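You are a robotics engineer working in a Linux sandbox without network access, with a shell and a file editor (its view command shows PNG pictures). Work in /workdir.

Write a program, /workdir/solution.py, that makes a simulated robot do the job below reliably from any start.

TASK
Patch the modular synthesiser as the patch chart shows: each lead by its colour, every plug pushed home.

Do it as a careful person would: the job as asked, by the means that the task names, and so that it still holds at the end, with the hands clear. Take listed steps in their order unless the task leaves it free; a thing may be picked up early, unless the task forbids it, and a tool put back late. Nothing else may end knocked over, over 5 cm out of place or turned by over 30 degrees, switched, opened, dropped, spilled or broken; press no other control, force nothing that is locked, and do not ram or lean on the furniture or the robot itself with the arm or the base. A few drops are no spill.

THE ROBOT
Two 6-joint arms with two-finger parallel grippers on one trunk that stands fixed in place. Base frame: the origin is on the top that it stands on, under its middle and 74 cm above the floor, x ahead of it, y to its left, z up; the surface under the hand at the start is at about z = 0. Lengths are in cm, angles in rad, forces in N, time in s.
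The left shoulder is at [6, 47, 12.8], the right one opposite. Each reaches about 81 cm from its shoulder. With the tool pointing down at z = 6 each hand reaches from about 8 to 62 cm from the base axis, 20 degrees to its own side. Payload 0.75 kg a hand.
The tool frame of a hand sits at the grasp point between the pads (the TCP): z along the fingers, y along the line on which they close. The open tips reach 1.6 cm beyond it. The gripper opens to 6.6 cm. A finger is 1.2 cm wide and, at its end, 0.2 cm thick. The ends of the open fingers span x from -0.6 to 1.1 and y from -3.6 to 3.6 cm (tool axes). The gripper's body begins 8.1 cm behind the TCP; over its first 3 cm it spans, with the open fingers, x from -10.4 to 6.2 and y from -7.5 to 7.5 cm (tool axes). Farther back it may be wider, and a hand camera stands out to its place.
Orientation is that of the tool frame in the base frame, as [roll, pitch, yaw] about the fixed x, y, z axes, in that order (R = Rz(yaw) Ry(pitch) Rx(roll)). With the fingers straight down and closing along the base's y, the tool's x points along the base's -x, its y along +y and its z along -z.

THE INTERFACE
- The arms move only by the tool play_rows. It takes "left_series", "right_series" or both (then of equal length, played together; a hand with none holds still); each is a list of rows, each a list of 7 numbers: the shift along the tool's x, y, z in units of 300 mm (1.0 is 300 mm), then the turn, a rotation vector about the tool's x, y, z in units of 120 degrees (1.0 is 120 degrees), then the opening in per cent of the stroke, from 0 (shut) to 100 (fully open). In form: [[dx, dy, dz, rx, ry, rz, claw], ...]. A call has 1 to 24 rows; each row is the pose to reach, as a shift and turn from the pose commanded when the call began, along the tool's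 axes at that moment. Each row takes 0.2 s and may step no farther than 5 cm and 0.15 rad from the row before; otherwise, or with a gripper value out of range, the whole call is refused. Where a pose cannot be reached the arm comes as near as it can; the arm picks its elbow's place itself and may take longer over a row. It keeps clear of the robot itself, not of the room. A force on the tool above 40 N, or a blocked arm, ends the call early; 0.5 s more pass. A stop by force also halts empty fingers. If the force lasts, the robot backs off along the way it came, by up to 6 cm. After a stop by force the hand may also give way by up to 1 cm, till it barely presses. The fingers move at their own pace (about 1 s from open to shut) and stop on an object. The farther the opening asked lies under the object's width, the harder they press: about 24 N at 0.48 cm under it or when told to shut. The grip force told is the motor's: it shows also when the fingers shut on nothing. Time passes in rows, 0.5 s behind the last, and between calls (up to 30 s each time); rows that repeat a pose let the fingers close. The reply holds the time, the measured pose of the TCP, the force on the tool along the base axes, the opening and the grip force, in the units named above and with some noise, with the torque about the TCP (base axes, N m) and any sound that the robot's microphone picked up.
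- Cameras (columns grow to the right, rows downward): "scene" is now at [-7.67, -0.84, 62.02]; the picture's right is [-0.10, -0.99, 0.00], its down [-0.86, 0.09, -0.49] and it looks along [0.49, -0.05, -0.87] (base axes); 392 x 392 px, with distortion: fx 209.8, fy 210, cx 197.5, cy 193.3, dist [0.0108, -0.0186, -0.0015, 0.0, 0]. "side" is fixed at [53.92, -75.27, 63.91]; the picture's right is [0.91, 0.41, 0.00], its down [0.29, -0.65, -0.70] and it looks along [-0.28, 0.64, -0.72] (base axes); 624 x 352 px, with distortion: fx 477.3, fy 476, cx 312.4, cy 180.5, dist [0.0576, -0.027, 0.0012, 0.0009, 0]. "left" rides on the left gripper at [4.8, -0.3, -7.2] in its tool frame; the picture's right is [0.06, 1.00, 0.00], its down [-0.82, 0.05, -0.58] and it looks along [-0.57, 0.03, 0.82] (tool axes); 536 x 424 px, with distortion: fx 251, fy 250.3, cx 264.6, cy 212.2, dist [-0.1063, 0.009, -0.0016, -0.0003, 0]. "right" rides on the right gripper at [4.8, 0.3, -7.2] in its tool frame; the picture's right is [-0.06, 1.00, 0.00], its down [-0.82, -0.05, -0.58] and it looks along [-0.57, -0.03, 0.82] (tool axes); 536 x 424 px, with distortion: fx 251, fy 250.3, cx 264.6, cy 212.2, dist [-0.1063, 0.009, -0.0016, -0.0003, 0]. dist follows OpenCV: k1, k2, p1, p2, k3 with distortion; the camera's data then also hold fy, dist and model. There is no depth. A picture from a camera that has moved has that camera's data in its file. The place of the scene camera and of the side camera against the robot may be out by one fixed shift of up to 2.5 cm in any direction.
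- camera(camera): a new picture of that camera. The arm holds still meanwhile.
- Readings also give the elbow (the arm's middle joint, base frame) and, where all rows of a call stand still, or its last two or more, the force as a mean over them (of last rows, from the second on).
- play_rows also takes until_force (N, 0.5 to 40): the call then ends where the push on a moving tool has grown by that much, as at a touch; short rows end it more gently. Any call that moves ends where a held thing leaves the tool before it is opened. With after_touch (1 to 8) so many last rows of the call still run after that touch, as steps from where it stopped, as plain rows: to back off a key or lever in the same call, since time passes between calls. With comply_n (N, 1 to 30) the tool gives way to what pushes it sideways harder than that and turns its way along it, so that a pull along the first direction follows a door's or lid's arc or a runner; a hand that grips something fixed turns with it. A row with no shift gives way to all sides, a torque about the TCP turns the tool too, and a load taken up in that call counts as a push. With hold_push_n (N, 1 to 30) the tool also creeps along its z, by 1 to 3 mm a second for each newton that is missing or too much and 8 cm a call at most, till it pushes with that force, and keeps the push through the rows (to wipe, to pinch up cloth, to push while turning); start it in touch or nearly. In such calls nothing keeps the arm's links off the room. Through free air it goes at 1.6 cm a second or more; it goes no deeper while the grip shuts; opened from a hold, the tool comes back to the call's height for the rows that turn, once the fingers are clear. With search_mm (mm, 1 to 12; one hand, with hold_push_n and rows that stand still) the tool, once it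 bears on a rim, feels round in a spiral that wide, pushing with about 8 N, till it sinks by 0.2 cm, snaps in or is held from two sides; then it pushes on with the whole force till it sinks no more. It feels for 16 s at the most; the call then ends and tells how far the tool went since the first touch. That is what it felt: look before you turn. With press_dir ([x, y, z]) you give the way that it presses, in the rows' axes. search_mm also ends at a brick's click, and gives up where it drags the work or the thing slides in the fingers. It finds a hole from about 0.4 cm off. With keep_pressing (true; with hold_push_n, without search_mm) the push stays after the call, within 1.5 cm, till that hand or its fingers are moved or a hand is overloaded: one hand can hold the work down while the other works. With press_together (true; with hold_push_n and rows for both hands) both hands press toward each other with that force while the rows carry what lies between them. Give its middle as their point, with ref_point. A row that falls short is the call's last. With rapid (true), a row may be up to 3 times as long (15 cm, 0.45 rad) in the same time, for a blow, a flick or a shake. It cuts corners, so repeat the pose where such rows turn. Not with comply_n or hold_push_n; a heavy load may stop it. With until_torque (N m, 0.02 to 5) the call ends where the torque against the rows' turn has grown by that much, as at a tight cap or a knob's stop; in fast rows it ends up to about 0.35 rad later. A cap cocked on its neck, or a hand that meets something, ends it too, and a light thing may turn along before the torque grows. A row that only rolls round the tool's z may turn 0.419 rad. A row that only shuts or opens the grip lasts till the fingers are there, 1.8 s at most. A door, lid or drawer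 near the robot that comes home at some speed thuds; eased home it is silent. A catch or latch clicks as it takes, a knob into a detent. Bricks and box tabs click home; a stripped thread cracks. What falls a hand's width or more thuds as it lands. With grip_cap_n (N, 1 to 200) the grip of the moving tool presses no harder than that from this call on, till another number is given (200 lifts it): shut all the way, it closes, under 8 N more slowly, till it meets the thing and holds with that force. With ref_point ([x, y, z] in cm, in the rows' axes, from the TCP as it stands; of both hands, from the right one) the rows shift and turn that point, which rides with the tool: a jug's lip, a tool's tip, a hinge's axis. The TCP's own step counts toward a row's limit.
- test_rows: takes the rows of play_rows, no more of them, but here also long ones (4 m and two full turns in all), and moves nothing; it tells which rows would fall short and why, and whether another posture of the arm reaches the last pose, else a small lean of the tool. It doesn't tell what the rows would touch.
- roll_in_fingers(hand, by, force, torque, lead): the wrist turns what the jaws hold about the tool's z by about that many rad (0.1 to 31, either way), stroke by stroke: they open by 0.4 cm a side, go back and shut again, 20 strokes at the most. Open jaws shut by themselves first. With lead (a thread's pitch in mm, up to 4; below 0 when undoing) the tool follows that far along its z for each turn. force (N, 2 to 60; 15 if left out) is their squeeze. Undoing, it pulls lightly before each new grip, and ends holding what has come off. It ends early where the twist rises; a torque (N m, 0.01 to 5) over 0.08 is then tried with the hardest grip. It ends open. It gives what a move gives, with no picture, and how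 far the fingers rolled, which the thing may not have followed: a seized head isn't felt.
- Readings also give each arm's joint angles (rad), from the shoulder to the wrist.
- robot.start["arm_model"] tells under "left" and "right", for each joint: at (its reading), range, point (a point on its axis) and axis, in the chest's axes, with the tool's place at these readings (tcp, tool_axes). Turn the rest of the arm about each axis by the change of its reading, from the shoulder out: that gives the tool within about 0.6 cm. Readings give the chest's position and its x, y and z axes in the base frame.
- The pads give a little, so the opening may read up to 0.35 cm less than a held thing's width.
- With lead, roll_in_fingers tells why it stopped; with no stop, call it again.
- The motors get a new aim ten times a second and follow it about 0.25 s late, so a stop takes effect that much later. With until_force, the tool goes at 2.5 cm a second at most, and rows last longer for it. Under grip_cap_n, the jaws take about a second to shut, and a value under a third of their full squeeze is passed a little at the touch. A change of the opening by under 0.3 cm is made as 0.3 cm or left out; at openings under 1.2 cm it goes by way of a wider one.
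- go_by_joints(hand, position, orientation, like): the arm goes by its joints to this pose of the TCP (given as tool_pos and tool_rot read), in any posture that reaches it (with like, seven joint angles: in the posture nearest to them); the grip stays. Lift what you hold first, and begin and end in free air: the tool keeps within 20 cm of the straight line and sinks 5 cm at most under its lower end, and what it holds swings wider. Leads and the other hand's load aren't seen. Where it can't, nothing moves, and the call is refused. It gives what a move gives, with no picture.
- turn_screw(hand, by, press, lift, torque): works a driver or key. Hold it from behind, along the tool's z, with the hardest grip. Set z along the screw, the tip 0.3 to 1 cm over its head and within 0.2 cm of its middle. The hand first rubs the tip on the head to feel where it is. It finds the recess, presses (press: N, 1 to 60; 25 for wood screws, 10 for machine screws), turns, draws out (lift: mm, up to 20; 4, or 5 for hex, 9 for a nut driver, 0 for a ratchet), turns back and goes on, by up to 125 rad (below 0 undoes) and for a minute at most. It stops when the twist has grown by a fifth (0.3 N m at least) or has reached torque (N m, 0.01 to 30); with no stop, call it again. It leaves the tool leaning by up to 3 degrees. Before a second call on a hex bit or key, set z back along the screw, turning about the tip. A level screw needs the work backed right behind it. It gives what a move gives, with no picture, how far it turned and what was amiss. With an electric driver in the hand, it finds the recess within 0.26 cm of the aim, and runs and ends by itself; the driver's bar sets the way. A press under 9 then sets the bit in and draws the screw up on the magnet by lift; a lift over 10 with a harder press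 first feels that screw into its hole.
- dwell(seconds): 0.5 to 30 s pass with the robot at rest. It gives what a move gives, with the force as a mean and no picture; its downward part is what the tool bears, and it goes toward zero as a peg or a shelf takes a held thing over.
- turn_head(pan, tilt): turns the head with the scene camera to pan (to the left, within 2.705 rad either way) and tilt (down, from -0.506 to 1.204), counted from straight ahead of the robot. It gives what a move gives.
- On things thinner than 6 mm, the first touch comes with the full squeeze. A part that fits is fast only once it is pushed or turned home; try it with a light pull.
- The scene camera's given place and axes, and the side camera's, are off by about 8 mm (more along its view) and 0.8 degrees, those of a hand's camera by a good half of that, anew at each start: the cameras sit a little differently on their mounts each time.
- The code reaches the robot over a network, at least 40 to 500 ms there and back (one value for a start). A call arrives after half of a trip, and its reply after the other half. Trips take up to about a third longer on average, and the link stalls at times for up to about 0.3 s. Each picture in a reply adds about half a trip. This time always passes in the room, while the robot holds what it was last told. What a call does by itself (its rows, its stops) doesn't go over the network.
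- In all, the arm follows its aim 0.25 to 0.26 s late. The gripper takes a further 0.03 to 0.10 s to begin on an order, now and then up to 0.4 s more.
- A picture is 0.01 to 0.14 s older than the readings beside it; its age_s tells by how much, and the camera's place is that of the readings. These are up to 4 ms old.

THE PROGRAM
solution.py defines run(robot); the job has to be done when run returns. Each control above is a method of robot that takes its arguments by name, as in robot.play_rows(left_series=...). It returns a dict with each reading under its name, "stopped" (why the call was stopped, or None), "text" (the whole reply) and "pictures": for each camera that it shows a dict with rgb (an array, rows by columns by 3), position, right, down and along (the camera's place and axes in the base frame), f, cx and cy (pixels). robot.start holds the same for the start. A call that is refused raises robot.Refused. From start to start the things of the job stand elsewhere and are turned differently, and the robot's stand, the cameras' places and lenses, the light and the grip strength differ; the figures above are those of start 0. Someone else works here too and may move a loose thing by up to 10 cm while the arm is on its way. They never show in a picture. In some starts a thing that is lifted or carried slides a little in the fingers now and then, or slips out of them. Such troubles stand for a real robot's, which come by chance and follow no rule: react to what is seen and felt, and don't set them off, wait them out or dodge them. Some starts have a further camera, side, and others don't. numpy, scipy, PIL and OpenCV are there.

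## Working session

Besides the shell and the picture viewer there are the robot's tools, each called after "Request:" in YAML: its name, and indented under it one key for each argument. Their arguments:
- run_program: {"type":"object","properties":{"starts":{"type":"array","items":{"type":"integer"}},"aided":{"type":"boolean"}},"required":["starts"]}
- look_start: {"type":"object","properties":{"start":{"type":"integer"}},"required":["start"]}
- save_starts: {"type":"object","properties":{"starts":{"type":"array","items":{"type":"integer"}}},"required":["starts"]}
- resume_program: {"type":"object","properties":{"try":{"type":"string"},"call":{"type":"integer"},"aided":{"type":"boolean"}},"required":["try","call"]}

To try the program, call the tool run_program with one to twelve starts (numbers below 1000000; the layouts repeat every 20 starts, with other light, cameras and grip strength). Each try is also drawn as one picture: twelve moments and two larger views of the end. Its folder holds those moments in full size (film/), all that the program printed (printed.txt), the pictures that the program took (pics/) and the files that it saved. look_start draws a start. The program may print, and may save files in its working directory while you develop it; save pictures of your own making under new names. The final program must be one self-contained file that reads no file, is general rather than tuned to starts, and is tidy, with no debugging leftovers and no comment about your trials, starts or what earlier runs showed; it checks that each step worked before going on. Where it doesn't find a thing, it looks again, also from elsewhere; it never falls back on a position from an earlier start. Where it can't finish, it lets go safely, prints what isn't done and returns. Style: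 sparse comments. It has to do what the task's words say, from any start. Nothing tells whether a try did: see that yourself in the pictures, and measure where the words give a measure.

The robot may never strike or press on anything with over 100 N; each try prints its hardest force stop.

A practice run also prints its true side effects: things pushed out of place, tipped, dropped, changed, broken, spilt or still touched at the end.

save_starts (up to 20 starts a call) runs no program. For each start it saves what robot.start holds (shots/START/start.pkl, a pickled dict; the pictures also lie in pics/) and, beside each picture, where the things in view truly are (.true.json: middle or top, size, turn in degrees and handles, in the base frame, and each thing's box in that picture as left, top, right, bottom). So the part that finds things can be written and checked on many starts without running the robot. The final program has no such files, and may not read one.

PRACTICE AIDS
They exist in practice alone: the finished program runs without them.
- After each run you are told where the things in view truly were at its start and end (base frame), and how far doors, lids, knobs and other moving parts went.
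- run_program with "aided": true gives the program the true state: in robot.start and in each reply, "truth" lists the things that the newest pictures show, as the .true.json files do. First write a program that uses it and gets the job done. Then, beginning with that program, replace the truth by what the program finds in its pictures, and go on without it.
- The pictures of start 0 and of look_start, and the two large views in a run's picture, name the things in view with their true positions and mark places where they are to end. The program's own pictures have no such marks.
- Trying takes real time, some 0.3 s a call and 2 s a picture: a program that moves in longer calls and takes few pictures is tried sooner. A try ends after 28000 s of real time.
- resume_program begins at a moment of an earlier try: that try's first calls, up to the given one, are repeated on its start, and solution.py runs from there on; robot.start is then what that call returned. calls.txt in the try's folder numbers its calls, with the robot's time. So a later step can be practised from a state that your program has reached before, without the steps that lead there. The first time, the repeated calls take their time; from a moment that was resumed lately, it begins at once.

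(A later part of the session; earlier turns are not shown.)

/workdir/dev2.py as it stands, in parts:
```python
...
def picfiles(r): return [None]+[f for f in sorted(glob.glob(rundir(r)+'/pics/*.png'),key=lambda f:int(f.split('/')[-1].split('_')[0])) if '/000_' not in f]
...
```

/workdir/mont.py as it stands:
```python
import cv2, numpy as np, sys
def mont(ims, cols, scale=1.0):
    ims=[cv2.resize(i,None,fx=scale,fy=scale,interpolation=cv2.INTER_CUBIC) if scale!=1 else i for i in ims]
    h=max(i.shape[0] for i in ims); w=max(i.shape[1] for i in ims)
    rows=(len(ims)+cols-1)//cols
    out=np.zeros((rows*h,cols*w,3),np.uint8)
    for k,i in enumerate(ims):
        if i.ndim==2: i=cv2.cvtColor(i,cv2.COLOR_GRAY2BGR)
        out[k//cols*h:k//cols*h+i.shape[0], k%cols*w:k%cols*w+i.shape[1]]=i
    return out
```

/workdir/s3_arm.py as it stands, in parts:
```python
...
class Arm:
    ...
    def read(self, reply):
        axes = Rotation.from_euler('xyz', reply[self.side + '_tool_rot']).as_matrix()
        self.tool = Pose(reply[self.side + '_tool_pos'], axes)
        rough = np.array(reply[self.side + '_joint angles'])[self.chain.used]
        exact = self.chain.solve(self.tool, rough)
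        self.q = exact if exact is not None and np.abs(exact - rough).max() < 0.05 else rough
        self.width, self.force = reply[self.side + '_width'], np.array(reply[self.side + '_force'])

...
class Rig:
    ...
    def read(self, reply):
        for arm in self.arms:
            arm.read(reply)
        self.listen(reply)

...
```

Request:
run_program:
  starts: [300,301,302,303,304,305,306,307,314,316,318,319]

```text
start 300: the program ran to its end; ended at 826 s after 597 calls; force stops 0; side effects: none; picture: runs/037_start300/film.png
truly, at the start (base frame, cm): red synth lead middle [29.1, 23.5, 0.2]; red plug middle [21.3, 22.4, 0.5], turned 112.0 degrees; red plug middle [22.6, 19.0, 0.5], turned 112.0 degrees; yellow synth lead middle [21.3, -23.7, 0.2]; yellow plug middle [13.4, -23.0, 0.5], turned 98.0 degrees; yellow plug middle [13.9, -26.6, 0.5], turned 98.0 degrees; blue synth lead middle [48.4, 27.7, 0.2]; blue plug middle [41.3, 31.3, 0.5], turned 77.0 degrees; blue plug middle [40.5, 27.8, 0.5], turned 76.0 degrees; green synth lead middle [47.9, -41.6, 0.2]; green plug middle [42.3, -36.0, 0.5], turned 58.0 degrees; green plug middle [40.4, -39.1, 0.5], turned 58.0 degrees; purple synth lead middle [49.4, 23.9, 0.4]; purple plug middle [41.4, 23.4, 0.5], turned 105.0 degrees; purple plug middle [42.5, 20.3, 0.5], turned 104.0 degrees; modular synthesiser middle [30.2, -3.7, 3.1], turned -77.0 degrees
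truly, at the end (base frame, cm): red synth lead middle [31.1, 6.8, 12.3]; red plug middle [27.3, 8.6, 6.1], turned 110.0 degrees; red plug middle [28.5, 3.7, 6.1], turned 100.0 degrees; yellow synth lead middle [24.8, 1.3, 9.8]; yellow plug middle [29.7, -1.3, 6.1], turned 179.0 degrees; yellow plug middle [23.3, 7.7, 6.1], turned 2.0 degrees; blue synth lead middle [27.2, -2.6, 9.4]; blue plug middle [30.9, -6.2, 6.1], turned 173.0 degrees; blue plug middle [24.4, 2.7, 6.1], turned 41.0 degrees; green synth lead middle [28.0, -11.0, 8.4]; green plug middle [32.1, -11.2, 6.1], turned 162.0 degrees; green plug middle [26.8, -7.2, 6.1], turned -3.0 degrees; purple synth lead middle [29.6, -6.4, 12.2]; purple plug middle [25.6, -2.2, 6.1], turned 107.0 degrees; purple plug middle [28.0, -12.1, 6.1], turned 106.0 degrees; teal block middle [37.1, -47.8, 3.8], turned -93.0 degrees
Setback: the plug is not home.
All leads are patched.

start 301: the program ran to its end; ended at 821 s after 607 calls; force stops 0; side effects: none; picture: runs/037_start301/film.png
truly, at the start (base frame, cm): red synth lead middle [40.8, 23.0, 0.2]; red plug middle [33.0, 21.4, 0.5], turned 115.0 degrees; red plug middle [34.6, 18.1, 0.5], turned 115.0 degrees; yellow synth lead middle [19.8, -18.8, 0.2]; yellow plug middle [12.2, -20.9, 0.5], turned 119.0 degrees; yellow plug middle [14.0, -24.1, 0.5], turned 119.0 degrees; blue synth lead middle [32.4, 20.8, 0.6]; blue plug middle [24.9, 22.9, 0.5], turned 86.0 degrees; blue plug middle [24.6, 19.3, 0.5], turned 86.0 degrees; green synth lead middle [47.2, -33.1, 0.2]; green plug middle [42.7, -29.2, 0.5], turned 73.0 degrees; green plug middle [41.6, -32.7, 0.5], turned 73.0 degrees; purple synth lead middle [57.2, 17.1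, 0.2]; purple plug middle [49.4, 18.1, 0.5], turned 96.0 degrees; purple plug middle [49.7, 14.6, 0.5], turned 95.0 degrees; modular synthesiser middle [32.6, -3.9, 3.1], turned -102.0 degrees
truly, at the end (base frame, cm): red synth lead middle [45.5, 7.6, 8.6]; red plug middle [42.6, 7.6, 6.2], turned 64.0 degrees; red plug middle [40.3, 3.1, 6.2], turned 86.0 degrees; yellow synth lead middle [38.9, 5.2, 13.0]; yellow plug middle [38.0, -1.4, 6.1], turned -176.0 degrees; yellow plug middle [38.9, 9.5, 6.1], turned 21.0 degrees; blue synth lead middle [37.4, -0.7, 12.9]; blue plug middle [36.6, 5.0, 6.1], turned -33.0 degrees; blue plug middle [35.7, -6.0, 6.1], turned 130.0 degrees; green synth lead middle [34.2, -7.8, 12.0]; green plug middle [32.0, -4.1, 6.1], turned 92.0 degrees; green plug middle [33.4, -10.5, 6.1], turned 67.0 degrees; purple synth lead middle [34.4, -4.8, 12.5]; purple plug middle [34.3, 0.5, 6.1], turned 83.0 degrees; purple plug middle [29.7, -8.6, 6.1], turned 89.0 degrees; teal block middle [37.1, -47.8, 3.8], turned -93.0 degrees
Setback: the hanging plug was missed.
Setback: a move was cut short: stopped in row 8 (left hand): the arm was blocked (hand on something outside); the commanded pose is now the measured one.
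All leads are patched.

start 302: the program ran to its end; ended at 834 s after 601 calls; force stops 0; side effects: none; picture: runs/037_start302/film.png
truly, at the start (base frame, cm): red synth lead middle [21.6, 19.2, 0.2]; red plug middle [13.8, 18.0, 0.5], turned 113.0 degrees; red plug middle [15.1, 14.7, 0.5], turned 112.0 degrees; yellow synth lead middle [16.0, -14.4, 0.2]; yellow plug middle [8.7, -17.4, 0.5], turned 126.0 degrees; yellow plug middle [10.8, -20.4, 0.5], turned 126.0 degrees; blue synth lead middle [50.0, 28.0, 0.2]; blue plug middle [42.4, 30.0, 0.5], turned 89.0 degrees; blue plug middle [42.3, 26.4, 0.5], turned 89.0 degrees; green synth lead middle [45.5, -28.7, 0.2]; green plug middle [38.3, -25.8, 0.5], turned 112.0 degrees; green plug middle [39.7, -29.2, 0.5], turned 112.0 degrees; purple synth lead middle [52.3, 22.5, 0.2]; purple plug middle [44.5, 23.0, 0.5], turned 99.0 degrees; purple plug middle [45.0, 19.5, 0.5], turned 99.0 degrees; modular synthesiser middle [33.7, -1.2, 3.1], turned -94.0 degrees
truly, at the end (base frame, cm): red synth lead middle [34.3, 9.2, 13.7]; red plug middle [34.3, 6.4, 6.1], turned 171.0 degrees; red plug middle [34.7, 11.5, 6.1], turned 47.0 degrees; yellow synth lead middle [31.8, 6.5, 13.3]; yellow plug middle [34.0, 1.4, 6.1], turned 159.0 degrees; yellow plug middle [30.5, 11.8, 6.1], turned -2.0 degrees; blue synth lead middle [32.3, 1.2, 13.3]; blue plug middle [30.1, 6.7, 6.1], turned 93.0 degrees; blue plug middle [33.7, -3.7, 6.1], turned 80.0 degrees; green synth lead middle [33.0, -7.6, 12.8]; green plug middle [29.5, -3.4, 6.1], turned 39.0 degrees; green plug middle [33.3, -8.8, 6.1], turned 97.0 degrees; purple synth lead middle [31.3, -3.3, 13.0]; purple plug middle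 [29.8, 1.6, 6.1], turned 106.0 degrees; purple plug middle [29.2, -8.5, 6.1], turned 93.0 degrees; teal block middle [37.1, -47.8, 3.8], turned -93.0 degrees
All leads are patched.

start 303: the program ran to its end; ended at 708 s after 524 calls; force stops 0; side effects: none; picture: runs/037_start303/film.png
truly, at the start (base frame, cm): red synth lead middle [25.3, 21.8, 0.2]; red plug middle [17.6, 23.7, 0.5], turned 89.0 degrees; red plug middle [17.6, 20.1, 0.5], turned 89.0 degrees; yellow synth lead middle [20.4, -15.6, 0.2]; yellow plug middle [12.5, -15.8, 0.5], turned 104.0 degrees; yellow plug middle [13.4, -19.3, 0.5], turned 104.0 degrees; blue synth lead middle [49.5, 27.3, 0.2]; blue plug middle [41.6, 27.9, 0.5], turned 99.0 degrees; blue plug middle [42.2, 24.3, 0.5], turned 99.0 degrees; green synth lead middle [34.3, -34.1, 0.2]; green plug middle [26.4, -34.1, 0.5], turned 103.0 degrees; green plug middle [27.2, -37.6, 0.5], turned 103.0 degrees; purple synth lead middle [54.6, 18.7, 0.2]; purple plug middle [46.8, 19.7, 0.5], turned 96.0 degrees; purple plug middle [47.2, 16.1, 0.5], turned 96.0 degrees; modular synthesiser middle [31.7, -1.9, 3.1], turned -80.0 degrees
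truly, at the end (base frame, cm): red synth lead middle [28.2, 8.3, 13.3]; red plug middle [30.4, 5.6, 6.1], turned -169.0 degrees; red plug middle [29.6, 10.6, 6.1], turned 29.0 degrees; yellow synth lead middle [27.0, 4.5, 12.9]; yellow plug middle [31.3, 0.6, 6.1], turned 174.0 degrees; yellow plug middle [25.4, 9.9, 6.1], turned 14.0 degrees; blue synth lead middle [29.5, -1.3, 11.3]; blue plug middle [32.2, -4.4, 6.1], turned -175.0 degrees; blue plug middle [26.3, 4.9, 6.1], turned 44.0 degrees; green synth lead middle [30.4, -7.7, 13.5]; green plug middle [33.1, -9.4, 6.1], turned -178.0 degrees; green plug middle [28.1, -5.1, 6.1], turned 8.0 degrees; purple synth lead middle [28.4, -4.7, 13.4]; purple plug middle [27.2, -0.1, 6.1], turned 101.0 degrees; purple plug middle [29.0, -10.1, 6.1], turned 107.0 degrees; teal block middle [37.1, -47.8, 3.8], turned -93.0 degrees
All leads are patched.

start 304: the program ran to its end; ended at 819 s after 641 calls; force stops 0; side effects: none; picture: runs/037_start304/film.png
truly, at the start (base frame, cm): red synth lead middle [24.7, 7.4, 0.2]; red plug middle [19.1, 13.0, 0.5], turned 59.0 degrees; red plug middle [17.2, 10.0, 0.5], turned 58.0 degrees; yellow synth lead middle [16.6, -20.0, 0.2]; yellow plug middle [10.6, -14.9, 0.5], turned 62.0 degrees; yellow plug middle [8.9, -18.1, 0.5], turned 62.0 degrees; blue synth lead middle [49.4, 27.9, 0.2]; blue plug middle [41.5, 28.9, 0.5], turned 96.0 degrees; blue plug middle [41.9, 25.3, 0.5], turned 96.0 degrees; green synth lead middle [42.7, -33.5, 0.2]; green plug middle [34.9, -32.1, 0.5], turned 93.0 degrees; green plug middle [35.1, -35.7, 0.5], turned 93.0 degrees; purple synth lead middle [56.7, 13.9, 0.2]; purple plug middle [50.2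, 18.5, 0.5], turned 68.0 degrees; purple plug middle [48.8, 15.1, 0.5], turned 68.0 degrees; modular synthesiser middle [32.4, -3.7, 3.1], turned -97.0 degrees
truly, at the end (base frame, cm): red synth lead middle [32.5, 5.5, 13.1]; red plug middle [33.5, 3.8, 6.1], turned 169.0 degrees; red plug middle [34.1, 8.9, 6.1], turned 62.0 degrees; yellow synth lead middle [30.9, 4.4, 13.1]; yellow plug middle [29.9, 9.4, 6.1], turned 83.0 degrees; yellow plug middle [32.8, -1.2, 6.1], turned 78.0 degrees; blue synth lead middle [30.0, -2.2, 11.2]; blue plug middle [32.2, -6.2, 6.1], turned -174.0 degrees; blue plug middle [29.3, 4.4, 6.1], turned 49.0 degrees; green synth lead middle [30.7, -8.4, 13.5]; green plug middle [31.6, -11.3, 6.1], turned 125.0 degrees; green plug middle [28.1, -5.7, 6.1], turned -5.0 degrees; purple synth lead middle [29.6, -5.8, 13.1]; purple plug middle [28.7, -0.7, 6.1], turned 83.0 degrees; purple plug middle [27.4, -10.7, 6.1], turned 77.0 degrees; teal block middle [37.1, -47.8, 3.8], turned -93.0 degrees
All leads are patched.

start 305: the program ran to its end; ended at 770 s after 566 calls; force stops 0; side effects: none; picture: runs/037_start305/film.png
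truly, at the start (base frame, cm): red synth lead middle [21.6, 13.9, 0.2]; red plug middle [13.8, 12.2, 0.5], turned 116.0 degrees; red plug middle [15.4, 9.0, 0.5], turned 116.0 degrees; yellow synth lead middle [24.5, -20.8, 0.2]; yellow plug middle [16.9, -19.0, 0.5], turned 89.0 degrees; yellow plug middle [16.8, -22.6, 0.5], turned 89.0 degrees; blue synth lead middle [44.3, 25.5, 0.2]; blue plug middle [38.2, 30.7, 0.5], turned 63.0 degrees; blue plug middle [36.6, 27.5, 0.5], turned 63.0 degrees; green synth lead middle [31.0, -27.5, 0.2]; green plug middle [23.4, -29.6, 0.5], turned 118.0 degrees; green plug middle [25.1, -32.8, 0.5], turned 118.0 degrees; purple synth lead middle [58.7, 20.7, 0.2]; purple plug middle [50.9, 21.7, 0.5], turned 96.0 degrees; purple plug middle [51.2, 18.1, 0.5], turned 96.0 degrees; modular synthesiser middle [36.1, -2.7, 3.1], turned -86.0 degrees
truly, at the end (base frame, cm): red synth lead middle [38.7, 7.9, 12.1]; red plug middle [35.3, 10.0, 6.1], turned 99.0 degrees; red plug middle [35.6, 4.9, 6.1], turned 95.0 degrees; yellow synth lead middle [33.9, 5.1, 13.2]; yellow plug middle [31.1, 9.6, 6.1], turned 44.0 degrees; yellow plug middle [36.0, -0.2, 6.1], turned 97.0 degrees; blue synth lead middle [33.4, -1.3, 10.2]; blue plug middle [36.4, -5.2, 6.1], turned 174.0 degrees; blue plug middle [31.5, 4.6, 6.1], turned 55.0 degrees; green synth lead middle [35.2, -7.9, 13.5]; green plug middle [36.8, -10.3, 6.1], turned 149.0 degrees; green plug middle [32.2, -5.5, 6.1], turned -4.0 degrees; purple synth lead middle [33.8, -5.3, 13.1]; purple plug middle [31.8, -0.5, 6.1], turned 105.0 degrees; purple plug middle [32.6, -10.6, 6.1], turned 94.0 degrees; teal block middle [37.1, -47.8, 3.8], turned -93.0 degrees
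All leads are patched.

start 306: the program ran to its end; ended at 782 s after 526 calls; force stops 0; side effects: none; picture: runs/037_start306/film.png
truly, at the start (base frame, cm): red synth lead middle [21.9, 16.8, 0.2]; red plug middle [15.2, 21.0, 0.5], turned 71.0 degrees; red plug middle [14.0, 17.6, 0.5], turned 71.0 degrees; yellow synth lead middle [31.3, -28.0, 0.2]; yellow plug middle [23.8, -25.5, 0.5], turned 85.0 degrees; yellow plug middle [23.5, -29.1, 0.5], turned 85.0 degrees; blue synth lead middle [46.9, 27.8, 0.2]; blue plug middle [39.6, 30.9, 0.5], turned 80.0 degrees; blue plug middle [39.0, 27.3, 0.5], turned 80.0 degrees; green synth lead middle [45.1, -32.4, 0.2]; green plug middle [37.2, -33.0, 0.5], turned 107.0 degrees; green plug middle [38.3, -36.4, 0.5], turned 107.0 degrees; purple synth lead middle [59.8, 15.9, 0.2]; purple plug middle [52.2, 13.6, 0.5], turned 119.0 degrees; purple plug middle [54.0, 10.5, 0.5], turned 119.0 degrees; modular synthesiser middle [31.8, -3.2, 3.1], turned -111.0 degrees
truly, at the end (base frame, cm): red synth lead middle [34.3, 7.2, 13.4]; red plug middle [34.6, 3.8, 6.1], turned -177.0 degrees; red plug middle [36.5, 8.6, 6.1], turned 13.0 degrees; yellow synth lead middle [32.7, 4.5, 13.4]; yellow plug middle [32.6, 10.1, 6.1], turned 85.0 degrees; yellow plug middle [32.8, -0.9, 6.1], turned 58.0 degrees; blue synth lead middle [30.0, -0.4, 13.1]; blue plug middle [31.0, -5.6, 6.1], turned 174.0 degrees; blue plug middle [30.7, 5.4, 6.1], turned 14.0 degrees; green synth lead middle [28.0, -7.4, 13.4]; green plug middle [29.1, -10.4, 6.1], turned 125.0 degrees; green plug middle [27.1, -4.1, 6.1], turned -21.0 degrees; purple synth lead middle [27.9, -4.2, 13.3]; purple plug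 middle [28.9, 0.6, 6.1], turned 91.0 degrees; purple plug middle [25.2, -8.8, 6.1], turned 90.0 degrees; teal block middle [37.1, -47.8, 3.8], turned -93.0 degrees
All leads are patched.

start 307: the program ran to its end; ended at 771 s after 553 calls; force stops 0; side effects: none; picture: runs/037_start307/film.png
truly, at the start (base frame, cm): red synth lead middle [23.1, 18.6, 0.2]; red plug middle [15.7, 21.7, 0.5], turned 81.0 degrees; red plug middle [15.2, 18.1, 0.5], turned 81.0 degrees; yellow synth lead middle [18.8, -17.2, 0.2]; yellow plug middle [13.2, -11.4, 0.5], turned 71.0 degrees; yellow plug middle [12.0, -14.8, 0.5], turned 71.0 degrees; blue synth lead middle [33.5, 32.7, 0.2]; blue plug middle [25.6, 33.8, 0.5], turned 95.0 degrees; blue plug middle [26.0, 30.2, 0.5], turned 95.0 degrees; green synth lead middle [38.8, -30.1, 0.2]; green plug middle [31.1, -31.6, 0.5], turned 114.0 degrees; green plug middle [32.6, -34.9, 0.5], turned 114.0 degrees; purple synth lead middle [50.7, 17.6, 0.2]; purple plug middle [44.2, 22.2, 0.5], turned 68.0 degrees; purple plug middle [42.8, 18.8, 0.5], turned 68.0 degrees; modular synthesiser middle [31.7, -2.6, 3.1], turned -105.0 degrees
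truly, at the end (base frame, cm): red synth lead middle [34.1, 7.5, 13.7]; red plug middle [33.8, 4.7, 6.1], turned 174.0 degrees; red plug middle [35.1, 9.7, 6.1], turned 17.0 degrees; yellow synth lead middle [32.4, 5.2, 13.2]; yellow plug middle [31.0, 10.7, 6.1], turned 35.0 degrees; yellow plug middle [32.5, -0.2, 6.1], turned 93.0 degrees; blue synth lead middle [30.1, 0.0, 13.2]; blue plug middle [31.2, -5.1, 6.1], turned 177.0 degrees; blue plug middle [29.7, 5.8, 6.1], turned 13.0 degrees; green synth lead middle [25.6, -7.6, 11.5]; green plug middle [29.8, -10.0, 6.1], turned 133.0 degrees; green plug middle [27.1, -4.0, 6.1], turned -12.0 degrees; purple synth lead middle [28.5, -4.4, 13.1]; purple plug middle [28.4, 0.9, 6.1], turned 91.0 degrees; purple plug middle [25.8, -8.9, 6.1], turned 94.0 degrees; teal block middle [37.1, -47.8, 3.8], turned -93.0 degrees
All leads are patched.

start 314: the program ran to its end; ended at 719 s after 539 calls; force stops 0; side effects: none; picture: runs/037_start314/film.png
truly, at the start (base frame, cm): red synth lead middle [35.7, 21.9, 0.2]; red plug middle [28.8, 25.8, 0.5], turned 74.0 degrees; red plug middle [27.8, 22.3, 0.5], turned 74.0 degrees; yellow synth lead middle [27.5, -21.2, 0.2]; yellow plug middle [19.7, -20.6, 0.5], turned 99.0 degrees; yellow plug middle [20.2, -24.2, 0.5], turned 99.0 degrees; blue synth lead middle [44.1, 36.5, 0.2]; blue plug middle [36.7, 33.8, 0.5], turned 123.0 degrees; blue plug middle [38.7, 30.8, 0.5], turned 123.0 degrees; green synth lead middle [30.6, -32.3, 0.2]; green plug middle [23.3, -29.3, 0.5], turned 81.0 degrees; green plug middle [22.7, -32.8, 0.5], turned 81.0 degrees; purple synth lead middle [54.7, 21.4, 0.2]; purple plug middle [48.5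, 26.4, 0.5], turned 64.0 degrees; purple plug middle [47.0, 23.1, 0.5], turned 64.0 degrees; modular synthesiser middle [37.7, 1.1, 3.1], turned -90.0 degrees
truly, at the end (base frame, cm): red synth lead middle [41.0, 11.8, 12.1]; red plug middle [37.8, 13.8, 6.1], turned 100.0 degrees; red plug middle [37.8, 8.7, 6.1], turned 99.0 degrees; yellow synth lead middle [35.6, 8.7, 13.3]; yellow plug middle [33.6, 13.8, 6.1], turned 96.0 degrees; yellow plug middle [37.8, 3.7, 6.1], turned 64.0 degrees; blue synth lead middle [35.0, 2.9, 9.3]; blue plug middle [37.8, -1.4, 6.1], turned -173.0 degrees; blue plug middle [33.6, 8.7, 6.1], turned 25.0 degrees; green synth lead middle [36.1, -4.2, 13.5]; green plug middle [37.8, -6.5, 6.1], turned 135.0 degrees; green plug middle [33.6, -1.4, 6.1], turned -8.0 degrees; purple synth lead middle [34.8, -1.3, 13.2]; purple plug middle [33.6, 3.6, 6.1], turned 112.0 degrees; purple plug middle [33.6, -6.5, 6.1], turned 86.0 degrees; teal block middle [37.1, -42.8, 3.8], turned -93.0 degrees
All leads are patched.

start 316: the program ran to its end; ended at 761 s after 563 calls; force stops 0; side effects: none; picture: runs/037_start316/film.png
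truly, at the start (base frame, cm): red synth lead middle [28.6, 19.1, 0.2]; red plug middle [21.9, 23.3, 0.5], turned 71.0 degrees; red plug middle [20.7, 19.9, 0.5], turned 71.0 degrees; yellow synth lead middle [23.6, -17.9, 0.2]; yellow plug middle [15.8, -15.7, 0.5], turned 103.0 degrees; yellow plug middle [16.6, -19.2, 0.5], turned 103.0 degrees; blue synth lead middle [47.6, 26.0, 0.2]; blue plug middle [40.4, 28.9, 0.5], turned 77.0 degrees; blue plug middle [39.6, 25.4, 0.5], turned 77.0 degrees; green synth lead middle [32.0, -32.1, 0.2]; green plug middle [24.6, -29.5, 0.5], turned 84.0 degrees; green plug middle [24.2, -33.1, 0.5], turned 84.0 degrees; purple synth lead middle [54.3, 21.0, 0.2]; purple plug middle [46.8, 23.4, 0.5], turned 85.0 degrees; purple plug middle [46.5, 19.8, 0.5], turned 85.0 degrees; modular synthesiser middle [34.7, -2.4, 3.1], turned -114.0 degrees
truly, at the end (base frame, cm): red synth lead middle [36.3, 7.9, 12.4]; red plug middle [37.9, 4.6, 6.1], turned 167.0 degrees; red plug middle [39.9, 9.3, 6.1], turned 25.0 degrees; yellow synth lead middle [35.9, 5.3, 13.4]; yellow plug middle [36.0, 10.9, 6.1], turned 51.0 degrees; yellow plug middle [35.8, 0.0, 6.1], turned 86.0 degrees; blue synth lead middle [33.3, 0.5, 13.2]; blue plug middle [33.8, -4.7, 6.1], turned -179.0 degrees; blue plug middle [34.0, 6.3, 6.1], turned 21.0 degrees; green synth lead middle [31.3, -6.3, 13.6]; green plug middle [31.8, -9.4, 6.1], turned 112.0 degrees; green plug middle [29.9, -3.0, 6.1], turned -3.0 degrees; purple synth lead middle [31.1, -3.2, 13.3]; purple plug middle [32.0, 1.6, 6.1], turned 99.0 degrees; purple plug middle [27.9, -7.7, 6.1], turned 74.0 degrees; teal block middle [37.1, -47.8, 3.8], turned -93.0 degrees
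All leads are patched.

start 318: the program ran to its end; ended at 960 s after 604 calls; force stops 0; side effects: none; picture: runs/037_start318/film.png
truly, at the start (base frame, cm): red synth lead middle [31.1, 27.1, 0.2]; red plug middle [23.7, 30.2, 0.5], turned 80.0 degrees; red plug middle [23.1, 26.6, 0.5], turned 80.0 degrees; yellow synth lead middle [17.6, -9.7, 0.2]; yellow plug middle [10.1, -7.3, 0.5], turned 86.0 degrees; yellow plug middle [9.8, -10.9, 0.5], turned 85.0 degrees; blue synth lead middle [45.1, 39.1, 0.2]; blue plug middle [37.2, 38.2, 0.5], turned 110.0 degrees; blue plug middle [38.4, 34.9, 0.5], turned 110.0 degrees; green synth lead middle [47.4, -24.0, 0.2]; green plug middle [40.7, -19.9, 0.5], turned 86.0 degrees; green plug middle [40.4, -23.4, 0.5], turned 86.0 degrees; purple synth lead middle [55.8, 11.5, 0.2]; purple plug middle [50.2, 16.5, 0.5], turned 63.0 degrees; purple plug middle [48.0, 13.8, 0.5], turned 63.0 degrees; modular synthesiser middle [34.3, 2.9, 3.1], turned -88.0 degrees
truly, at the end (base frame, cm): red synth lead middle [34.0, 13.2, 13.7]; red plug middle [34.2, 10.6, 6.1], turned -176.0 degrees; red plug middle [34.0, 15.7, 6.1], turned 23.0 degrees; yellow synth lead middle [32.1, 10.5, 13.3]; yellow plug middle [29.8, 15.5, 6.1], turned 85.0 degrees; yellow plug middle [34.3, 5.5, 6.1], turned 81.0 degrees; blue synth lead middle [32.1, 5.1, 13.3]; blue plug middle [34.5, 0.4, 6.1], turned -170.0 degrees; blue plug middle [30.0, 10.4, 6.1], turned 25.0 degrees; green synth lead middle [34.7, -2.8, 12.8]; green plug middle [30.3, 0.3, 6.1], turned 63.0 degrees; green plug middle [34.7, -4.7, 6.1], turned 83.0 degrees; purple synth lead middle [32.2, 0.1, 12.9]; purple plug middle [30.1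, 5.3, 6.1], turned 80.0 degrees; purple plug middle [30.5, -4.8, 6.1], turned 98.0 degrees; teal block middle [37.1, -42.8, 3.8], turned -93.0 degrees
All leads are patched.

start 319: the program ran to its end; ended at 936 s after 616 calls; force stops 0; side effects: none; picture: runs/037_start319/film.png
truly, at the start (base frame, cm): red synth lead middle [15.8, 16.5, 0.2]; red plug middle [8.4, 13.6, 0.5], turned 124.0 degrees; red plug middle [10.4, 10.7, 0.5], turned 124.0 degrees; yellow synth lead middle [41.7, -24.4, 0.2]; yellow plug middle [33.8, -25.0, 0.5], turned 107.0 degrees; yellow plug middle [34.9, -28.4, 0.5], turned 109.0 degrees; blue synth lead middle [38.5, 23.1, 0.2]; blue plug middle [33.2, 29.0, 0.5], turned 55.0 degrees; blue plug middle [31.2, 26.0, 0.5], turned 55.0 degrees; green synth lead middle [50.4, -25.1, 2.2]; green plug middle [43.2, -23.2, 0.5], turned 99.0 degrees; green plug middle [43.5, -28.8, 0.5], turned 111.0 degrees; purple synth lead middle [52.7, 16.9, 0.2]; purple plug middle [47.3, 22.7, 0.5], turned 56.0 degrees; purple plug middle [45.3, 19.7, 0.5], turned 56.0 degrees; modular synthesiser middle [36.0, -2.7, 3.1], turned -87.0 degrees
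truly, at the end (base frame, cm): red synth lead middle [39.1, 7.9, 11.6]; red plug middle [35.4, 10.0, 6.1], turned 97.0 degrees; red plug middle [35.7, 4.9, 6.1], turned 121.0 degrees; yellow synth lead middle [34.0, 4.8, 13.3]; yellow plug middle [31.2, 9.7, 6.1], turned 79.0 degrees; yellow plug middle [35.9, -0.2, 6.1], turned 73.0 degrees; blue synth lead middle [32.4, -1.0, 12.2]; blue plug middle [36.2, -5.3, 6.1], turned 180.0 degrees; blue plug middle [31.5, 4.7, 6.1], turned 24.0 degrees; green synth lead middle [34.6, -7.8, 13.6]; green plug middle [36.5, -10.3, 6.1], turned -164.0 degrees; green plug middle [32.0, -5.5, 6.1], turned -11.0 degrees; purple synth lead middle [30.2, -5.4, 12.6]; purple plug middle [32.3, -10.5, 6.1], turned 179.0 degrees; purple plug middle [31.7, -0.4, 6.1], turned 43.0 degrees; teal block middle [37.1, -47.8, 3.8], turned -93.0 degrees
All leads are patched.
```

```bash
cd /workdir && cp solution.py old/final_b.py && mkdir -p old/v38 && cp s?_*.py old/v38/ && ls runs/037_start301 runs/037_start301/pics | head -30; cat runs/037_start301/printed.txt; sed -n 1,140p runs/037_start301/calls.txt | cut -c1-150
```

```text
runs/037_start301:
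calls.txt
film
film.png
pics
printed.txt
solution.py

runs/037_start301/pics:
000_left.json
000_left.png
000_right.json
000_right.png
000_scene.json
000_scene.png
000_side.json
000_side.png
001_left.json
001_left.png
002_right.json
002_right.png
004_scene.json
004_scene.png
005_scene.json
005_scene.png
007_right.json
007_right.png
010_scene.json
010_scene.png
012_left.json
Setback: the hanging plug was missed.
Setback: a move was cut short: stopped in row 8 (left hand): the arm was blocked (hand on something outside); the commanded pose is now the measured one.
All leads are patched.
1 0.1 s camera
2 0.3 s camera
3 3.2 s play_rows
4 3.3 s camera
5 5.2 s camera
6 10.1 s play_rows
7 10.1 s camera
8 13.8 s play_rows
9 13.8 s camera
10 18.2 s play_rows
11 18.3 s camera
12 20.5 s play_rows
13 20.6 s camera
14 22.5 s play_rows
15 22.6 s camera
16 24.6 s play_rows
17 25.6 s play_rows
18 27.1 s play_rows
19 29.1 s play_rows
20 34.3 s play_rows
21 36.9 s play_rows
22 37.0 s camera
23 38.2 s dwell
24 38.2 s camera
25 41.9 s dwell
26 42.0 s camera
27 44.5 s play_rows
28 44.6 s camera
29 45.8 s dwell
30 45.9 s camera
31 47.7 s play_rows
32 47.7 s camera
33 49.5 s play_rows
34 49.5 s camera
35 51.2 s play_rows
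36 54.0 s play_rows
37 56.0 s play_rows
38 59.0 s play_rows
39 61.0 s play_rows
40 63.5 s play_rows
41 63.6 s camera
42 65.2 s dwell
43 65.5 s camera
44 68.5 s play_rows
45 68.5 s camera
46 69.9 s dwell
47 70.0 s camera
48 72.0 s play_rows
49 72.1 s camera
50 73.8 s play_rows
51 73.9 s camera
52 75.6 s play_rows
53 78.7 s play_rows
54 80.5 s play_rows
55 83.5 s play_rows
56 85.0 s play_rows
57 85.1 s camera
58 85.5 s camera
59 90.2 s play_rows
60 91.2 s play_rows
61 92.2 s play_rows
62 92.2 s camera
63 92.4 s camera
64 94.8 s play_rows
65 95.7 s play_rows
66 96.7 s play_rows
67 96.8 s camera
68 97.0 s camera
69 98.3 s play_rows
70 99.3 s play_rows
71 100.2 s play_rows
72 101.2 s play_rows
73 102.2 s play_rows
74 103.2 s play_rows
75 104.2 s play_rows
76 106.4 s play_rows
77 107.3 s play_rows
78 109.5 s play_rows
79 110.5 s play_rows
80 112.7 s play_rows
81 113.6 s play_rows
82 114.6 s play_rows
83 116.0 s play_rows
84 117.6 s play_rows
85 117.6 s camera
86 122.4 s play_rows
87 124.0 s play_rows
88 124.0 s camera
89 124.2 s camera
90 127.0 s play_rows
91 128.0 s play_rows
92 129.1 s play_rows
93 129.2 s camera
94 129.4 s camera
95 131.8 s play_rows
96 132.7 s play_rows
97 133.7 s play_rows
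98 133.8 s camera
99 134.0 s camera
100 135.2 s play_rows
101 136.2 s play_rows
102 137.2 s play_rows
103 138.1 s play_rows
104 139.1 s play_rows
105 140.1 s play_rows
106 141.1 s play_rows
107 143.2 s play_rows
108 144.2 s play_rows
109 144.3 s camera
110 144.5 s camera
111 147.1 s play_rows
112 147.2 s camera
113 147.4 s camera
114 150.8 s play_rows
115 151.8 s play_rows
116 152.8 s play_rows
117 152.9 s camera
118 153.1 s camera
119 155.8 s play_rows
120 156.8 s play_rows
121 157.8 s play_rows
122 157.8 s camera
123 158.0 s camera
124 160.3 s play_rows
125 161.4 s play_rows
126 162.4 s play_rows
127 162.5 s camera
128 162.7 s camera
129 168.7 s play_rows
130 168.7 s camera
131 168.9 s camera
132 170.3 s play_rows
133 171.4 s play_rows
134 172.4 s play_rows
135 173.4 s play_rows
136 174.3 s play_rows
137 175.3 s play_rows
138 176.3 s play_rows
139 177.3 s play_rows
140 179.4 s play_rows
```

View /workdir/runs/037_start301/film.png

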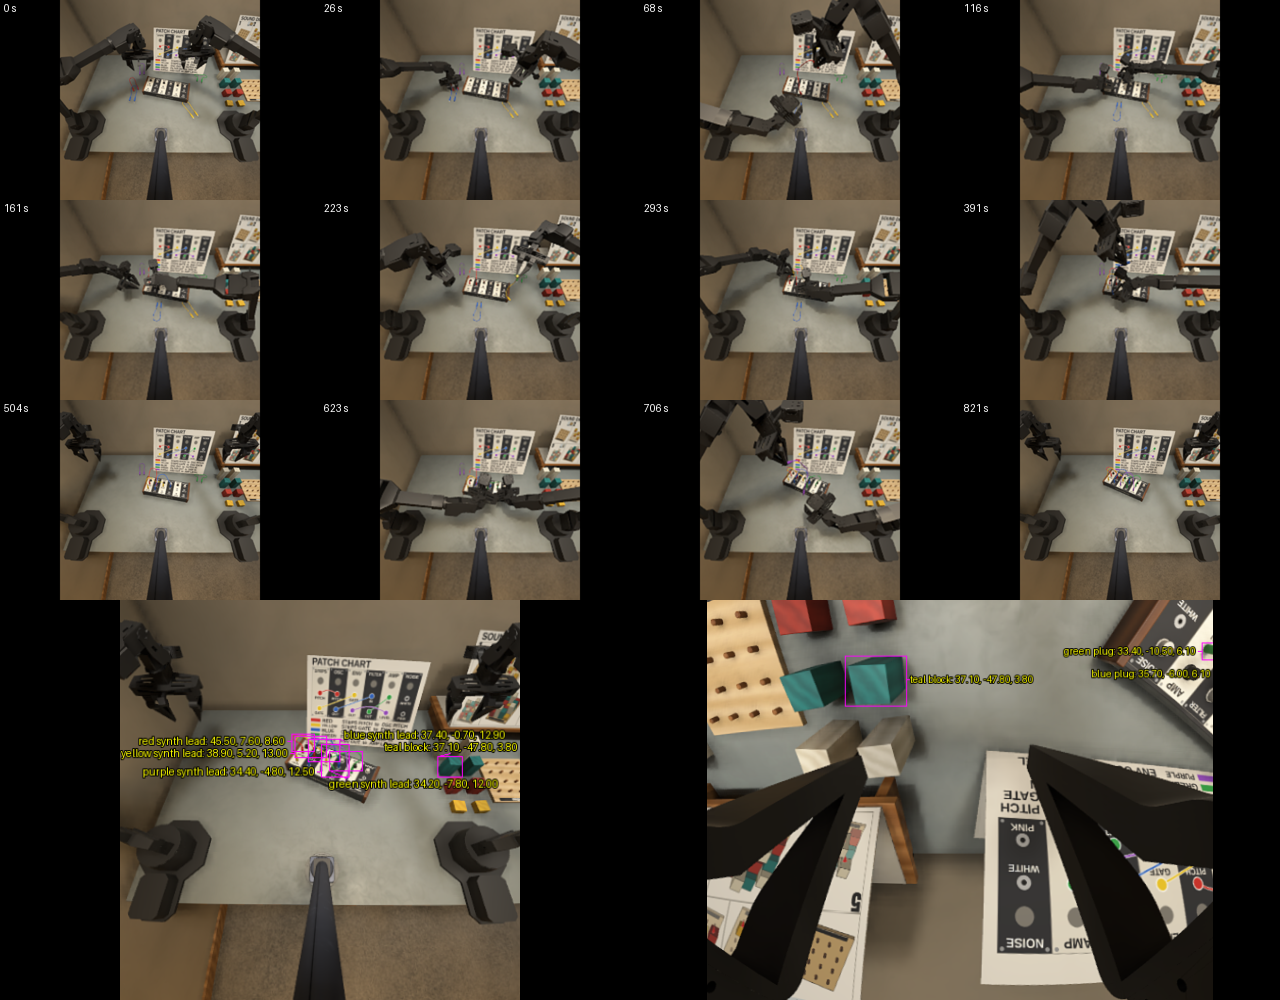

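```bash
cd /workdir && awk '$2>500 && $2<715' runs/037_start301/calls.txt | tr '\n' ';' | sed 's/ s play_rows/ P/g; s/ s camera/ C/g; s/ s dwell/ D/g' | fold -w 200; echo; cat fv.py; ls runs/037_start301/pics/*.png | sed 's/.*\///' | tr '\n' ' ' | fold -w 200
```

```text
372 503.9 P;373 504.0 C;374 508.5 P;375 508.5 C;376 510.7 P;377 510.8 C;378 512.7 P;379 512.8 C;380 514.7 P;381 515.8 P;382 517.3 P;383 519.5 P;384 524.9 P;385 525.7 P;386 528.5 P;387 528.6 C;388 529.
8 D;389 529.8 C;390 532.4 P;391 532.5 C;392 533.9 D;393 534.0 C;394 536.0 P;395 536.1 C;396 537.9 P;397 538.2 C;398 539.8 P;399 539.9 C;400 541.6 P;401 541.7 C;402 543.4 P;403 545.0 P;404 547.4 P;405 
547.5 C;406 548.7 D;407 548.8 C;408 551.3 P;409 551.3 C;410 552.5 D;411 552.6 C;412 555.9 P;413 555.9 C;414 557.8 P;415 557.9 C;416 559.2 P;417 559.3 C;418 561.0 P;419 563.0 P;420 565.0 P;421 568.0 P;
422 569.8 P;423 572.4 P;424 572.4 C;425 573.6 D;426 573.7 C;427 576.2 P;428 576.3 C;429 577.5 D;430 577.6 C;431 579.4 P;432 579.5 C;433 581.2 P;434 581.3 C;435 583.1 P;436 586.2 P;437 588.0 P;438 591.
2 P;439 592.9 P;440 593.0 C;441 593.2 C;442 595.7 P;443 596.7 P;444 597.7 P;445 597.7 C;446 598.0 C;447 599.2 P;448 600.2 P;449 601.2 P;450 602.2 P;451 603.1 P;452 604.1 P;453 605.1 P;454 607.3 P;455 
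608.3 P;456 610.5 P;457 611.4 P;458 613.6 P;459 614.6 P;460 615.5 P;461 616.9 P;462 618.6 P;463 618.6 C;464 623.3 P;465 626.3 P;466 627.9 P;467 627.9 C;468 628.1 C;469 630.6 P;470 631.6 P;471 632.6 P;
472 632.7 C;473 632.9 C;474 634.2 P;475 635.2 P;476 636.2 P;477 637.2 P;478 638.2 P;479 639.1 P;480 640.1 P;481 641.1 P;482 642.1 P;483 643.1 P;484 644.0 P;485 645.4 P;486 647.0 P;487 647.1 C;488 652.
2 P;489 652.2 C;490 657.3 P;491 657.4 C;492 660.4 P;493 660.4 C;494 662.8 P;495 664.3 P;496 666.1 P;497 669.7 P;498 669.7 C;499 674.4 P;500 674.4 C;501 676.6 P;502 676.7 C;503 678.6 P;504 678.6 C;505 
680.5 P;506 681.5 P;507 683.1 P;508 685.3 P;509 690.7 P;510 693.3 P;511 693.4 C;512 694.6 D;513 694.6 C;514 698.3 D;515 698.4 C;516 702.1 D;517 702.2 C;518 704.7 P;519 704.8 C;520 706.0 D;521 706.0 C;
522 709.6 P;523 709.7 C;524 711.6 P;525 711.7 C;526 713.2 P;527 713.2 C;528 714.9 P;
exec(open('dev2.py').read())
# fv.py cols scale run:k-k [filter]
ims=[]; sc=float(sys.argv[2])
r,ks=sys.argv[3].split(':'); r=r.replace('_','_start'); F=picfiles(r)
for part in ks.split(','):
    q=[int(x) for x in part.split('-')]
    for k in range(q[0],min(q[-1]+1,len(F))):
        if len(sys.argv)>4 and sys.argv[4] not in F[k]: continue
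        i=cv2.imread(F[k]); 
        if i.shape[0]!=424: i=cv2.copyMakeBorder(i,0,32,0,144,0)
        i=cv2.resize((255*(i/255.)**0.75).astype('uint8'),None,fx=sc,fy=sc,interpolation=cv2.INTER_CUBIC if sc>1 else cv2.INTER_AREA)
        cv2.putText(i,f"p{k} {F[k].split('/')[-1][:-4]}",(4,14),0,0.45,(0,255,255),1); ims.append(i)
cv2.imwrite('v/a.png',mont(ims,int(sys.argv[1])))
000_left.png 000_right.png 000_scene.png 000_side.png 001_left.png 002_right.png 004_scene.png 005_scene.png 007_right.png 010_scene.png 012_left.png 015_left.png 017_left.png 026_right.png 028_right.
png 031_right.png 033_right.png 035_right.png 038_right.png 040_right.png 049_left.png 051_left.png 054_left.png 056_left.png 058_left.png 061_left.png 068_left.png 069_right.png 075_left.png 076_righ
t.png 081_left.png 082_right.png 102_left.png 106_right.png 107_left.png 112_right.png 113_left.png 117_right.png 118_left.png 130_right.png 131_left.png 133_right.png 134_left.png 139_right.png 140_l
eft.png 144_right.png 145_left.png 150_right.png 151_left.png 153_right.png 154_left.png 166_right.png 167_left.png 178_right.png 181_scene.png 183_right.png 185_right.png 187_right.png 196_scene.png 
200_left.png 203_left.png 205_left.png 207_left.png 209_left.png 211_left.png 213_left.png 221_right.png 224_right.png 226_right.png 228_right.png 230_right.png 232_right.png 234_right.png 241_right.p
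ng 242_left.png 246_right.png 247_left.png 254_right.png 255_left.png 265_right.png 269_left.png 270_right.png 274_left.png 275_right.png 279_left.png 280_right.png 286_left.png 287_right.png 298_left
.png 301_scene.png 303_left.png 305_left.png 307_left.png 315_right.png 317_right.png 319_right.png 321_right.png 323_right.png 326_right.png 329_right.png 340_left.png 342_left.png 344_left.png 346_l
eft.png 348_left.png 350_left.png 357_right.png 358_left.png 362_right.png 363_left.png 369_right.png 370_left.png 383_right.png 386_left.png 387_right.png 391_left.png 392_right.png 396_left.png 397_
right.png 413_left.png 415_scene.png 417_right.png 419_right.png 421_right.png 429_left.png 431_left.png 434_left.png 436_left.png 438_left.png 440_left.png 442_left.png 444_left.png 448_left.png 450_
left.png 452_left.png 454_left.png 456_left.png 458_left.png 460_left.png 468_right.png 470_right.png 472_right.png 474_right.png 476_right.png 478_right.png 485_right.png 486_left.png 490_right.png 4
91_left.png 508_right.png 513_left.png 514_right.png 518_left.png 519_right.png 533_left.png 535_scene.png 537_left.png 539_left.png 544_scene.png 546_left.png 548_left.png 550_left.png 557_right.png 
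559_right.png 561_right.png 563_right.png 565_right.png 568_right.png 570_right.png 572_right.png 574_right.png 581_left.png 583_left.png 585_left.png 587_left.png 589_left.png 591_left.png 593_left.p
ng 600_left.png 601_right.png 605_left.png 606_right.png 610_left.png 611_right.png 625_left.png 628_right.png 629_left.png 634_right.png 635_left.png 651_right.png 653_left.png 655_right.png 
```

```bash
cd /workdir && python3 - <<'EOF'
exec(open('dev2.py').read())
F=picfiles('037_start301')
for k,f in enumerate(F):
    n=int(f.split('/')[-1][:3])
    if 470<n<560: print(k,f.split('/')[-1],end='; ')
EOF
python3 fv.py 4 0.72 037_301:131-146; ls runs/037_start301/film
```

```text
00_0s.png
01_26s.png
02_68s.png
03_116s.png
04_161s.png
05_223s.png
06_293s.png
07_391s.png
08_504s.png
09_623s.png
10_706s.png
11_821s.pngTraceback (most recent call last):
  File "<stdin>", line 4, in <module>
AttributeError: 'NoneType' object has no attribute 'split'
```

View /workdir/v/a.png

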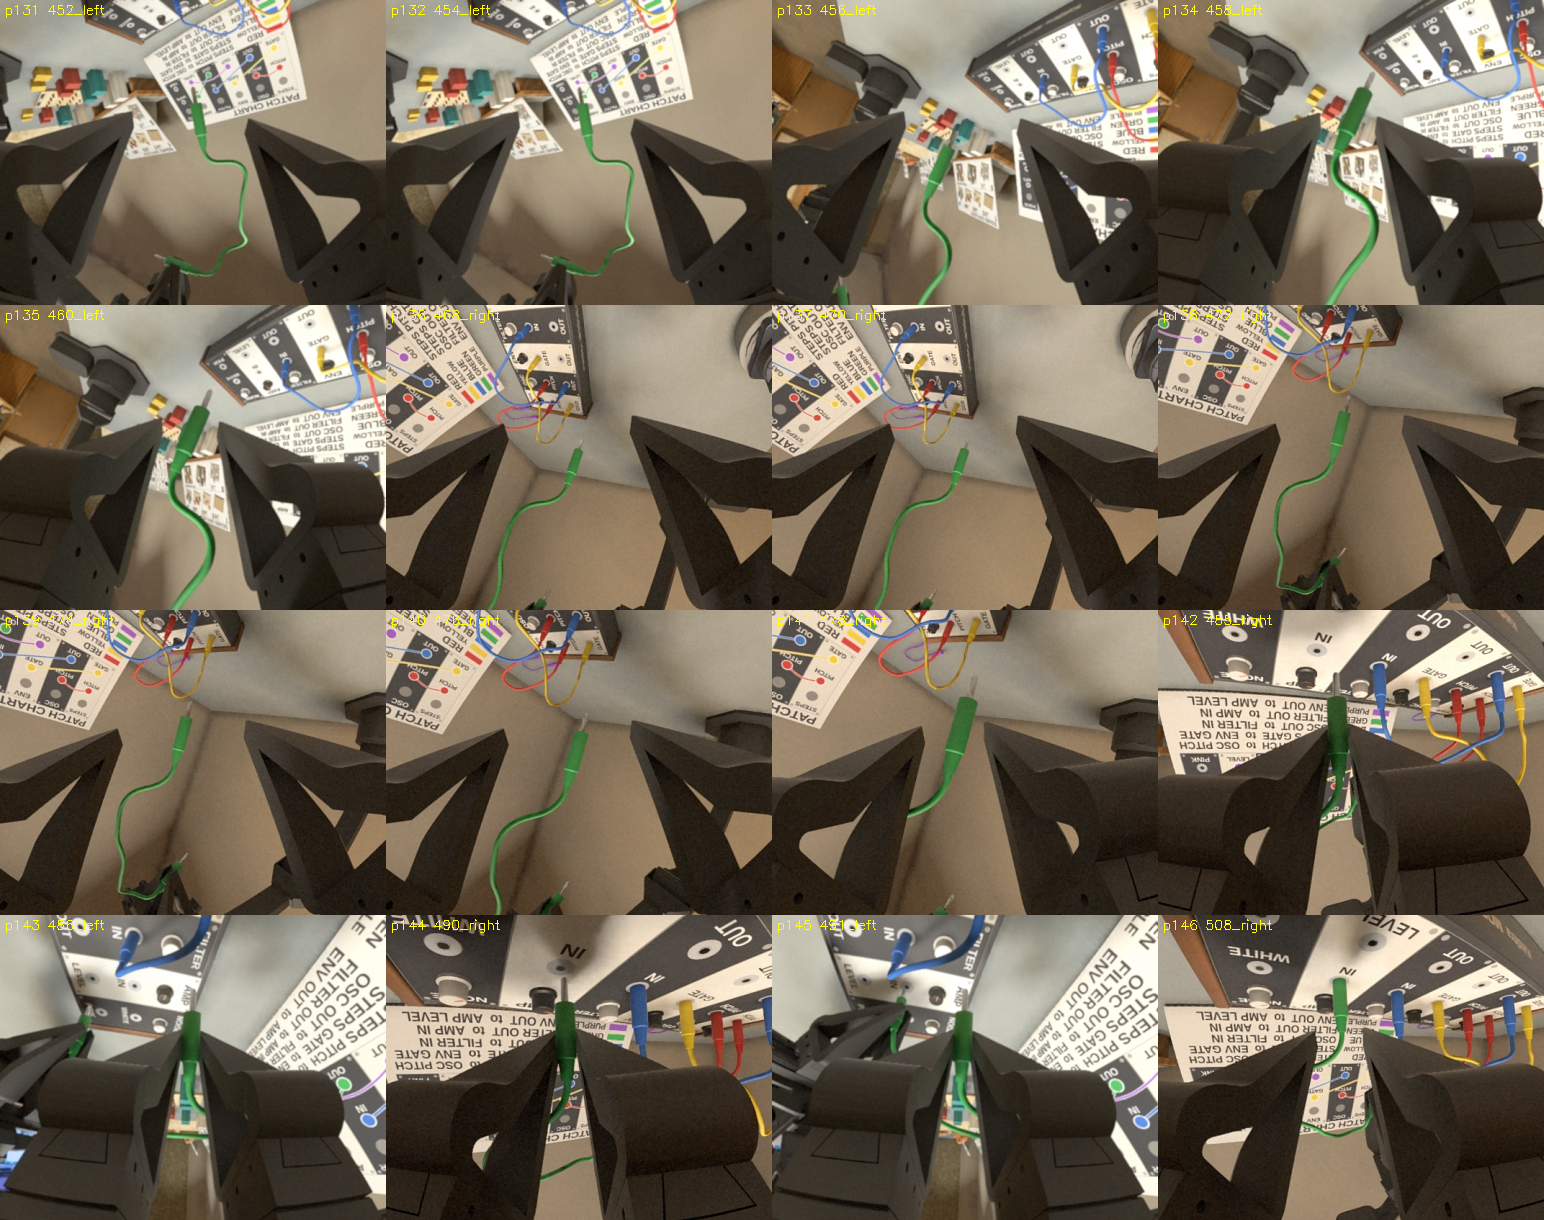

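```bash
cd /workdir && python3 fv.py 4 0.72 037_301:147-162
```

```text
(no output)
```

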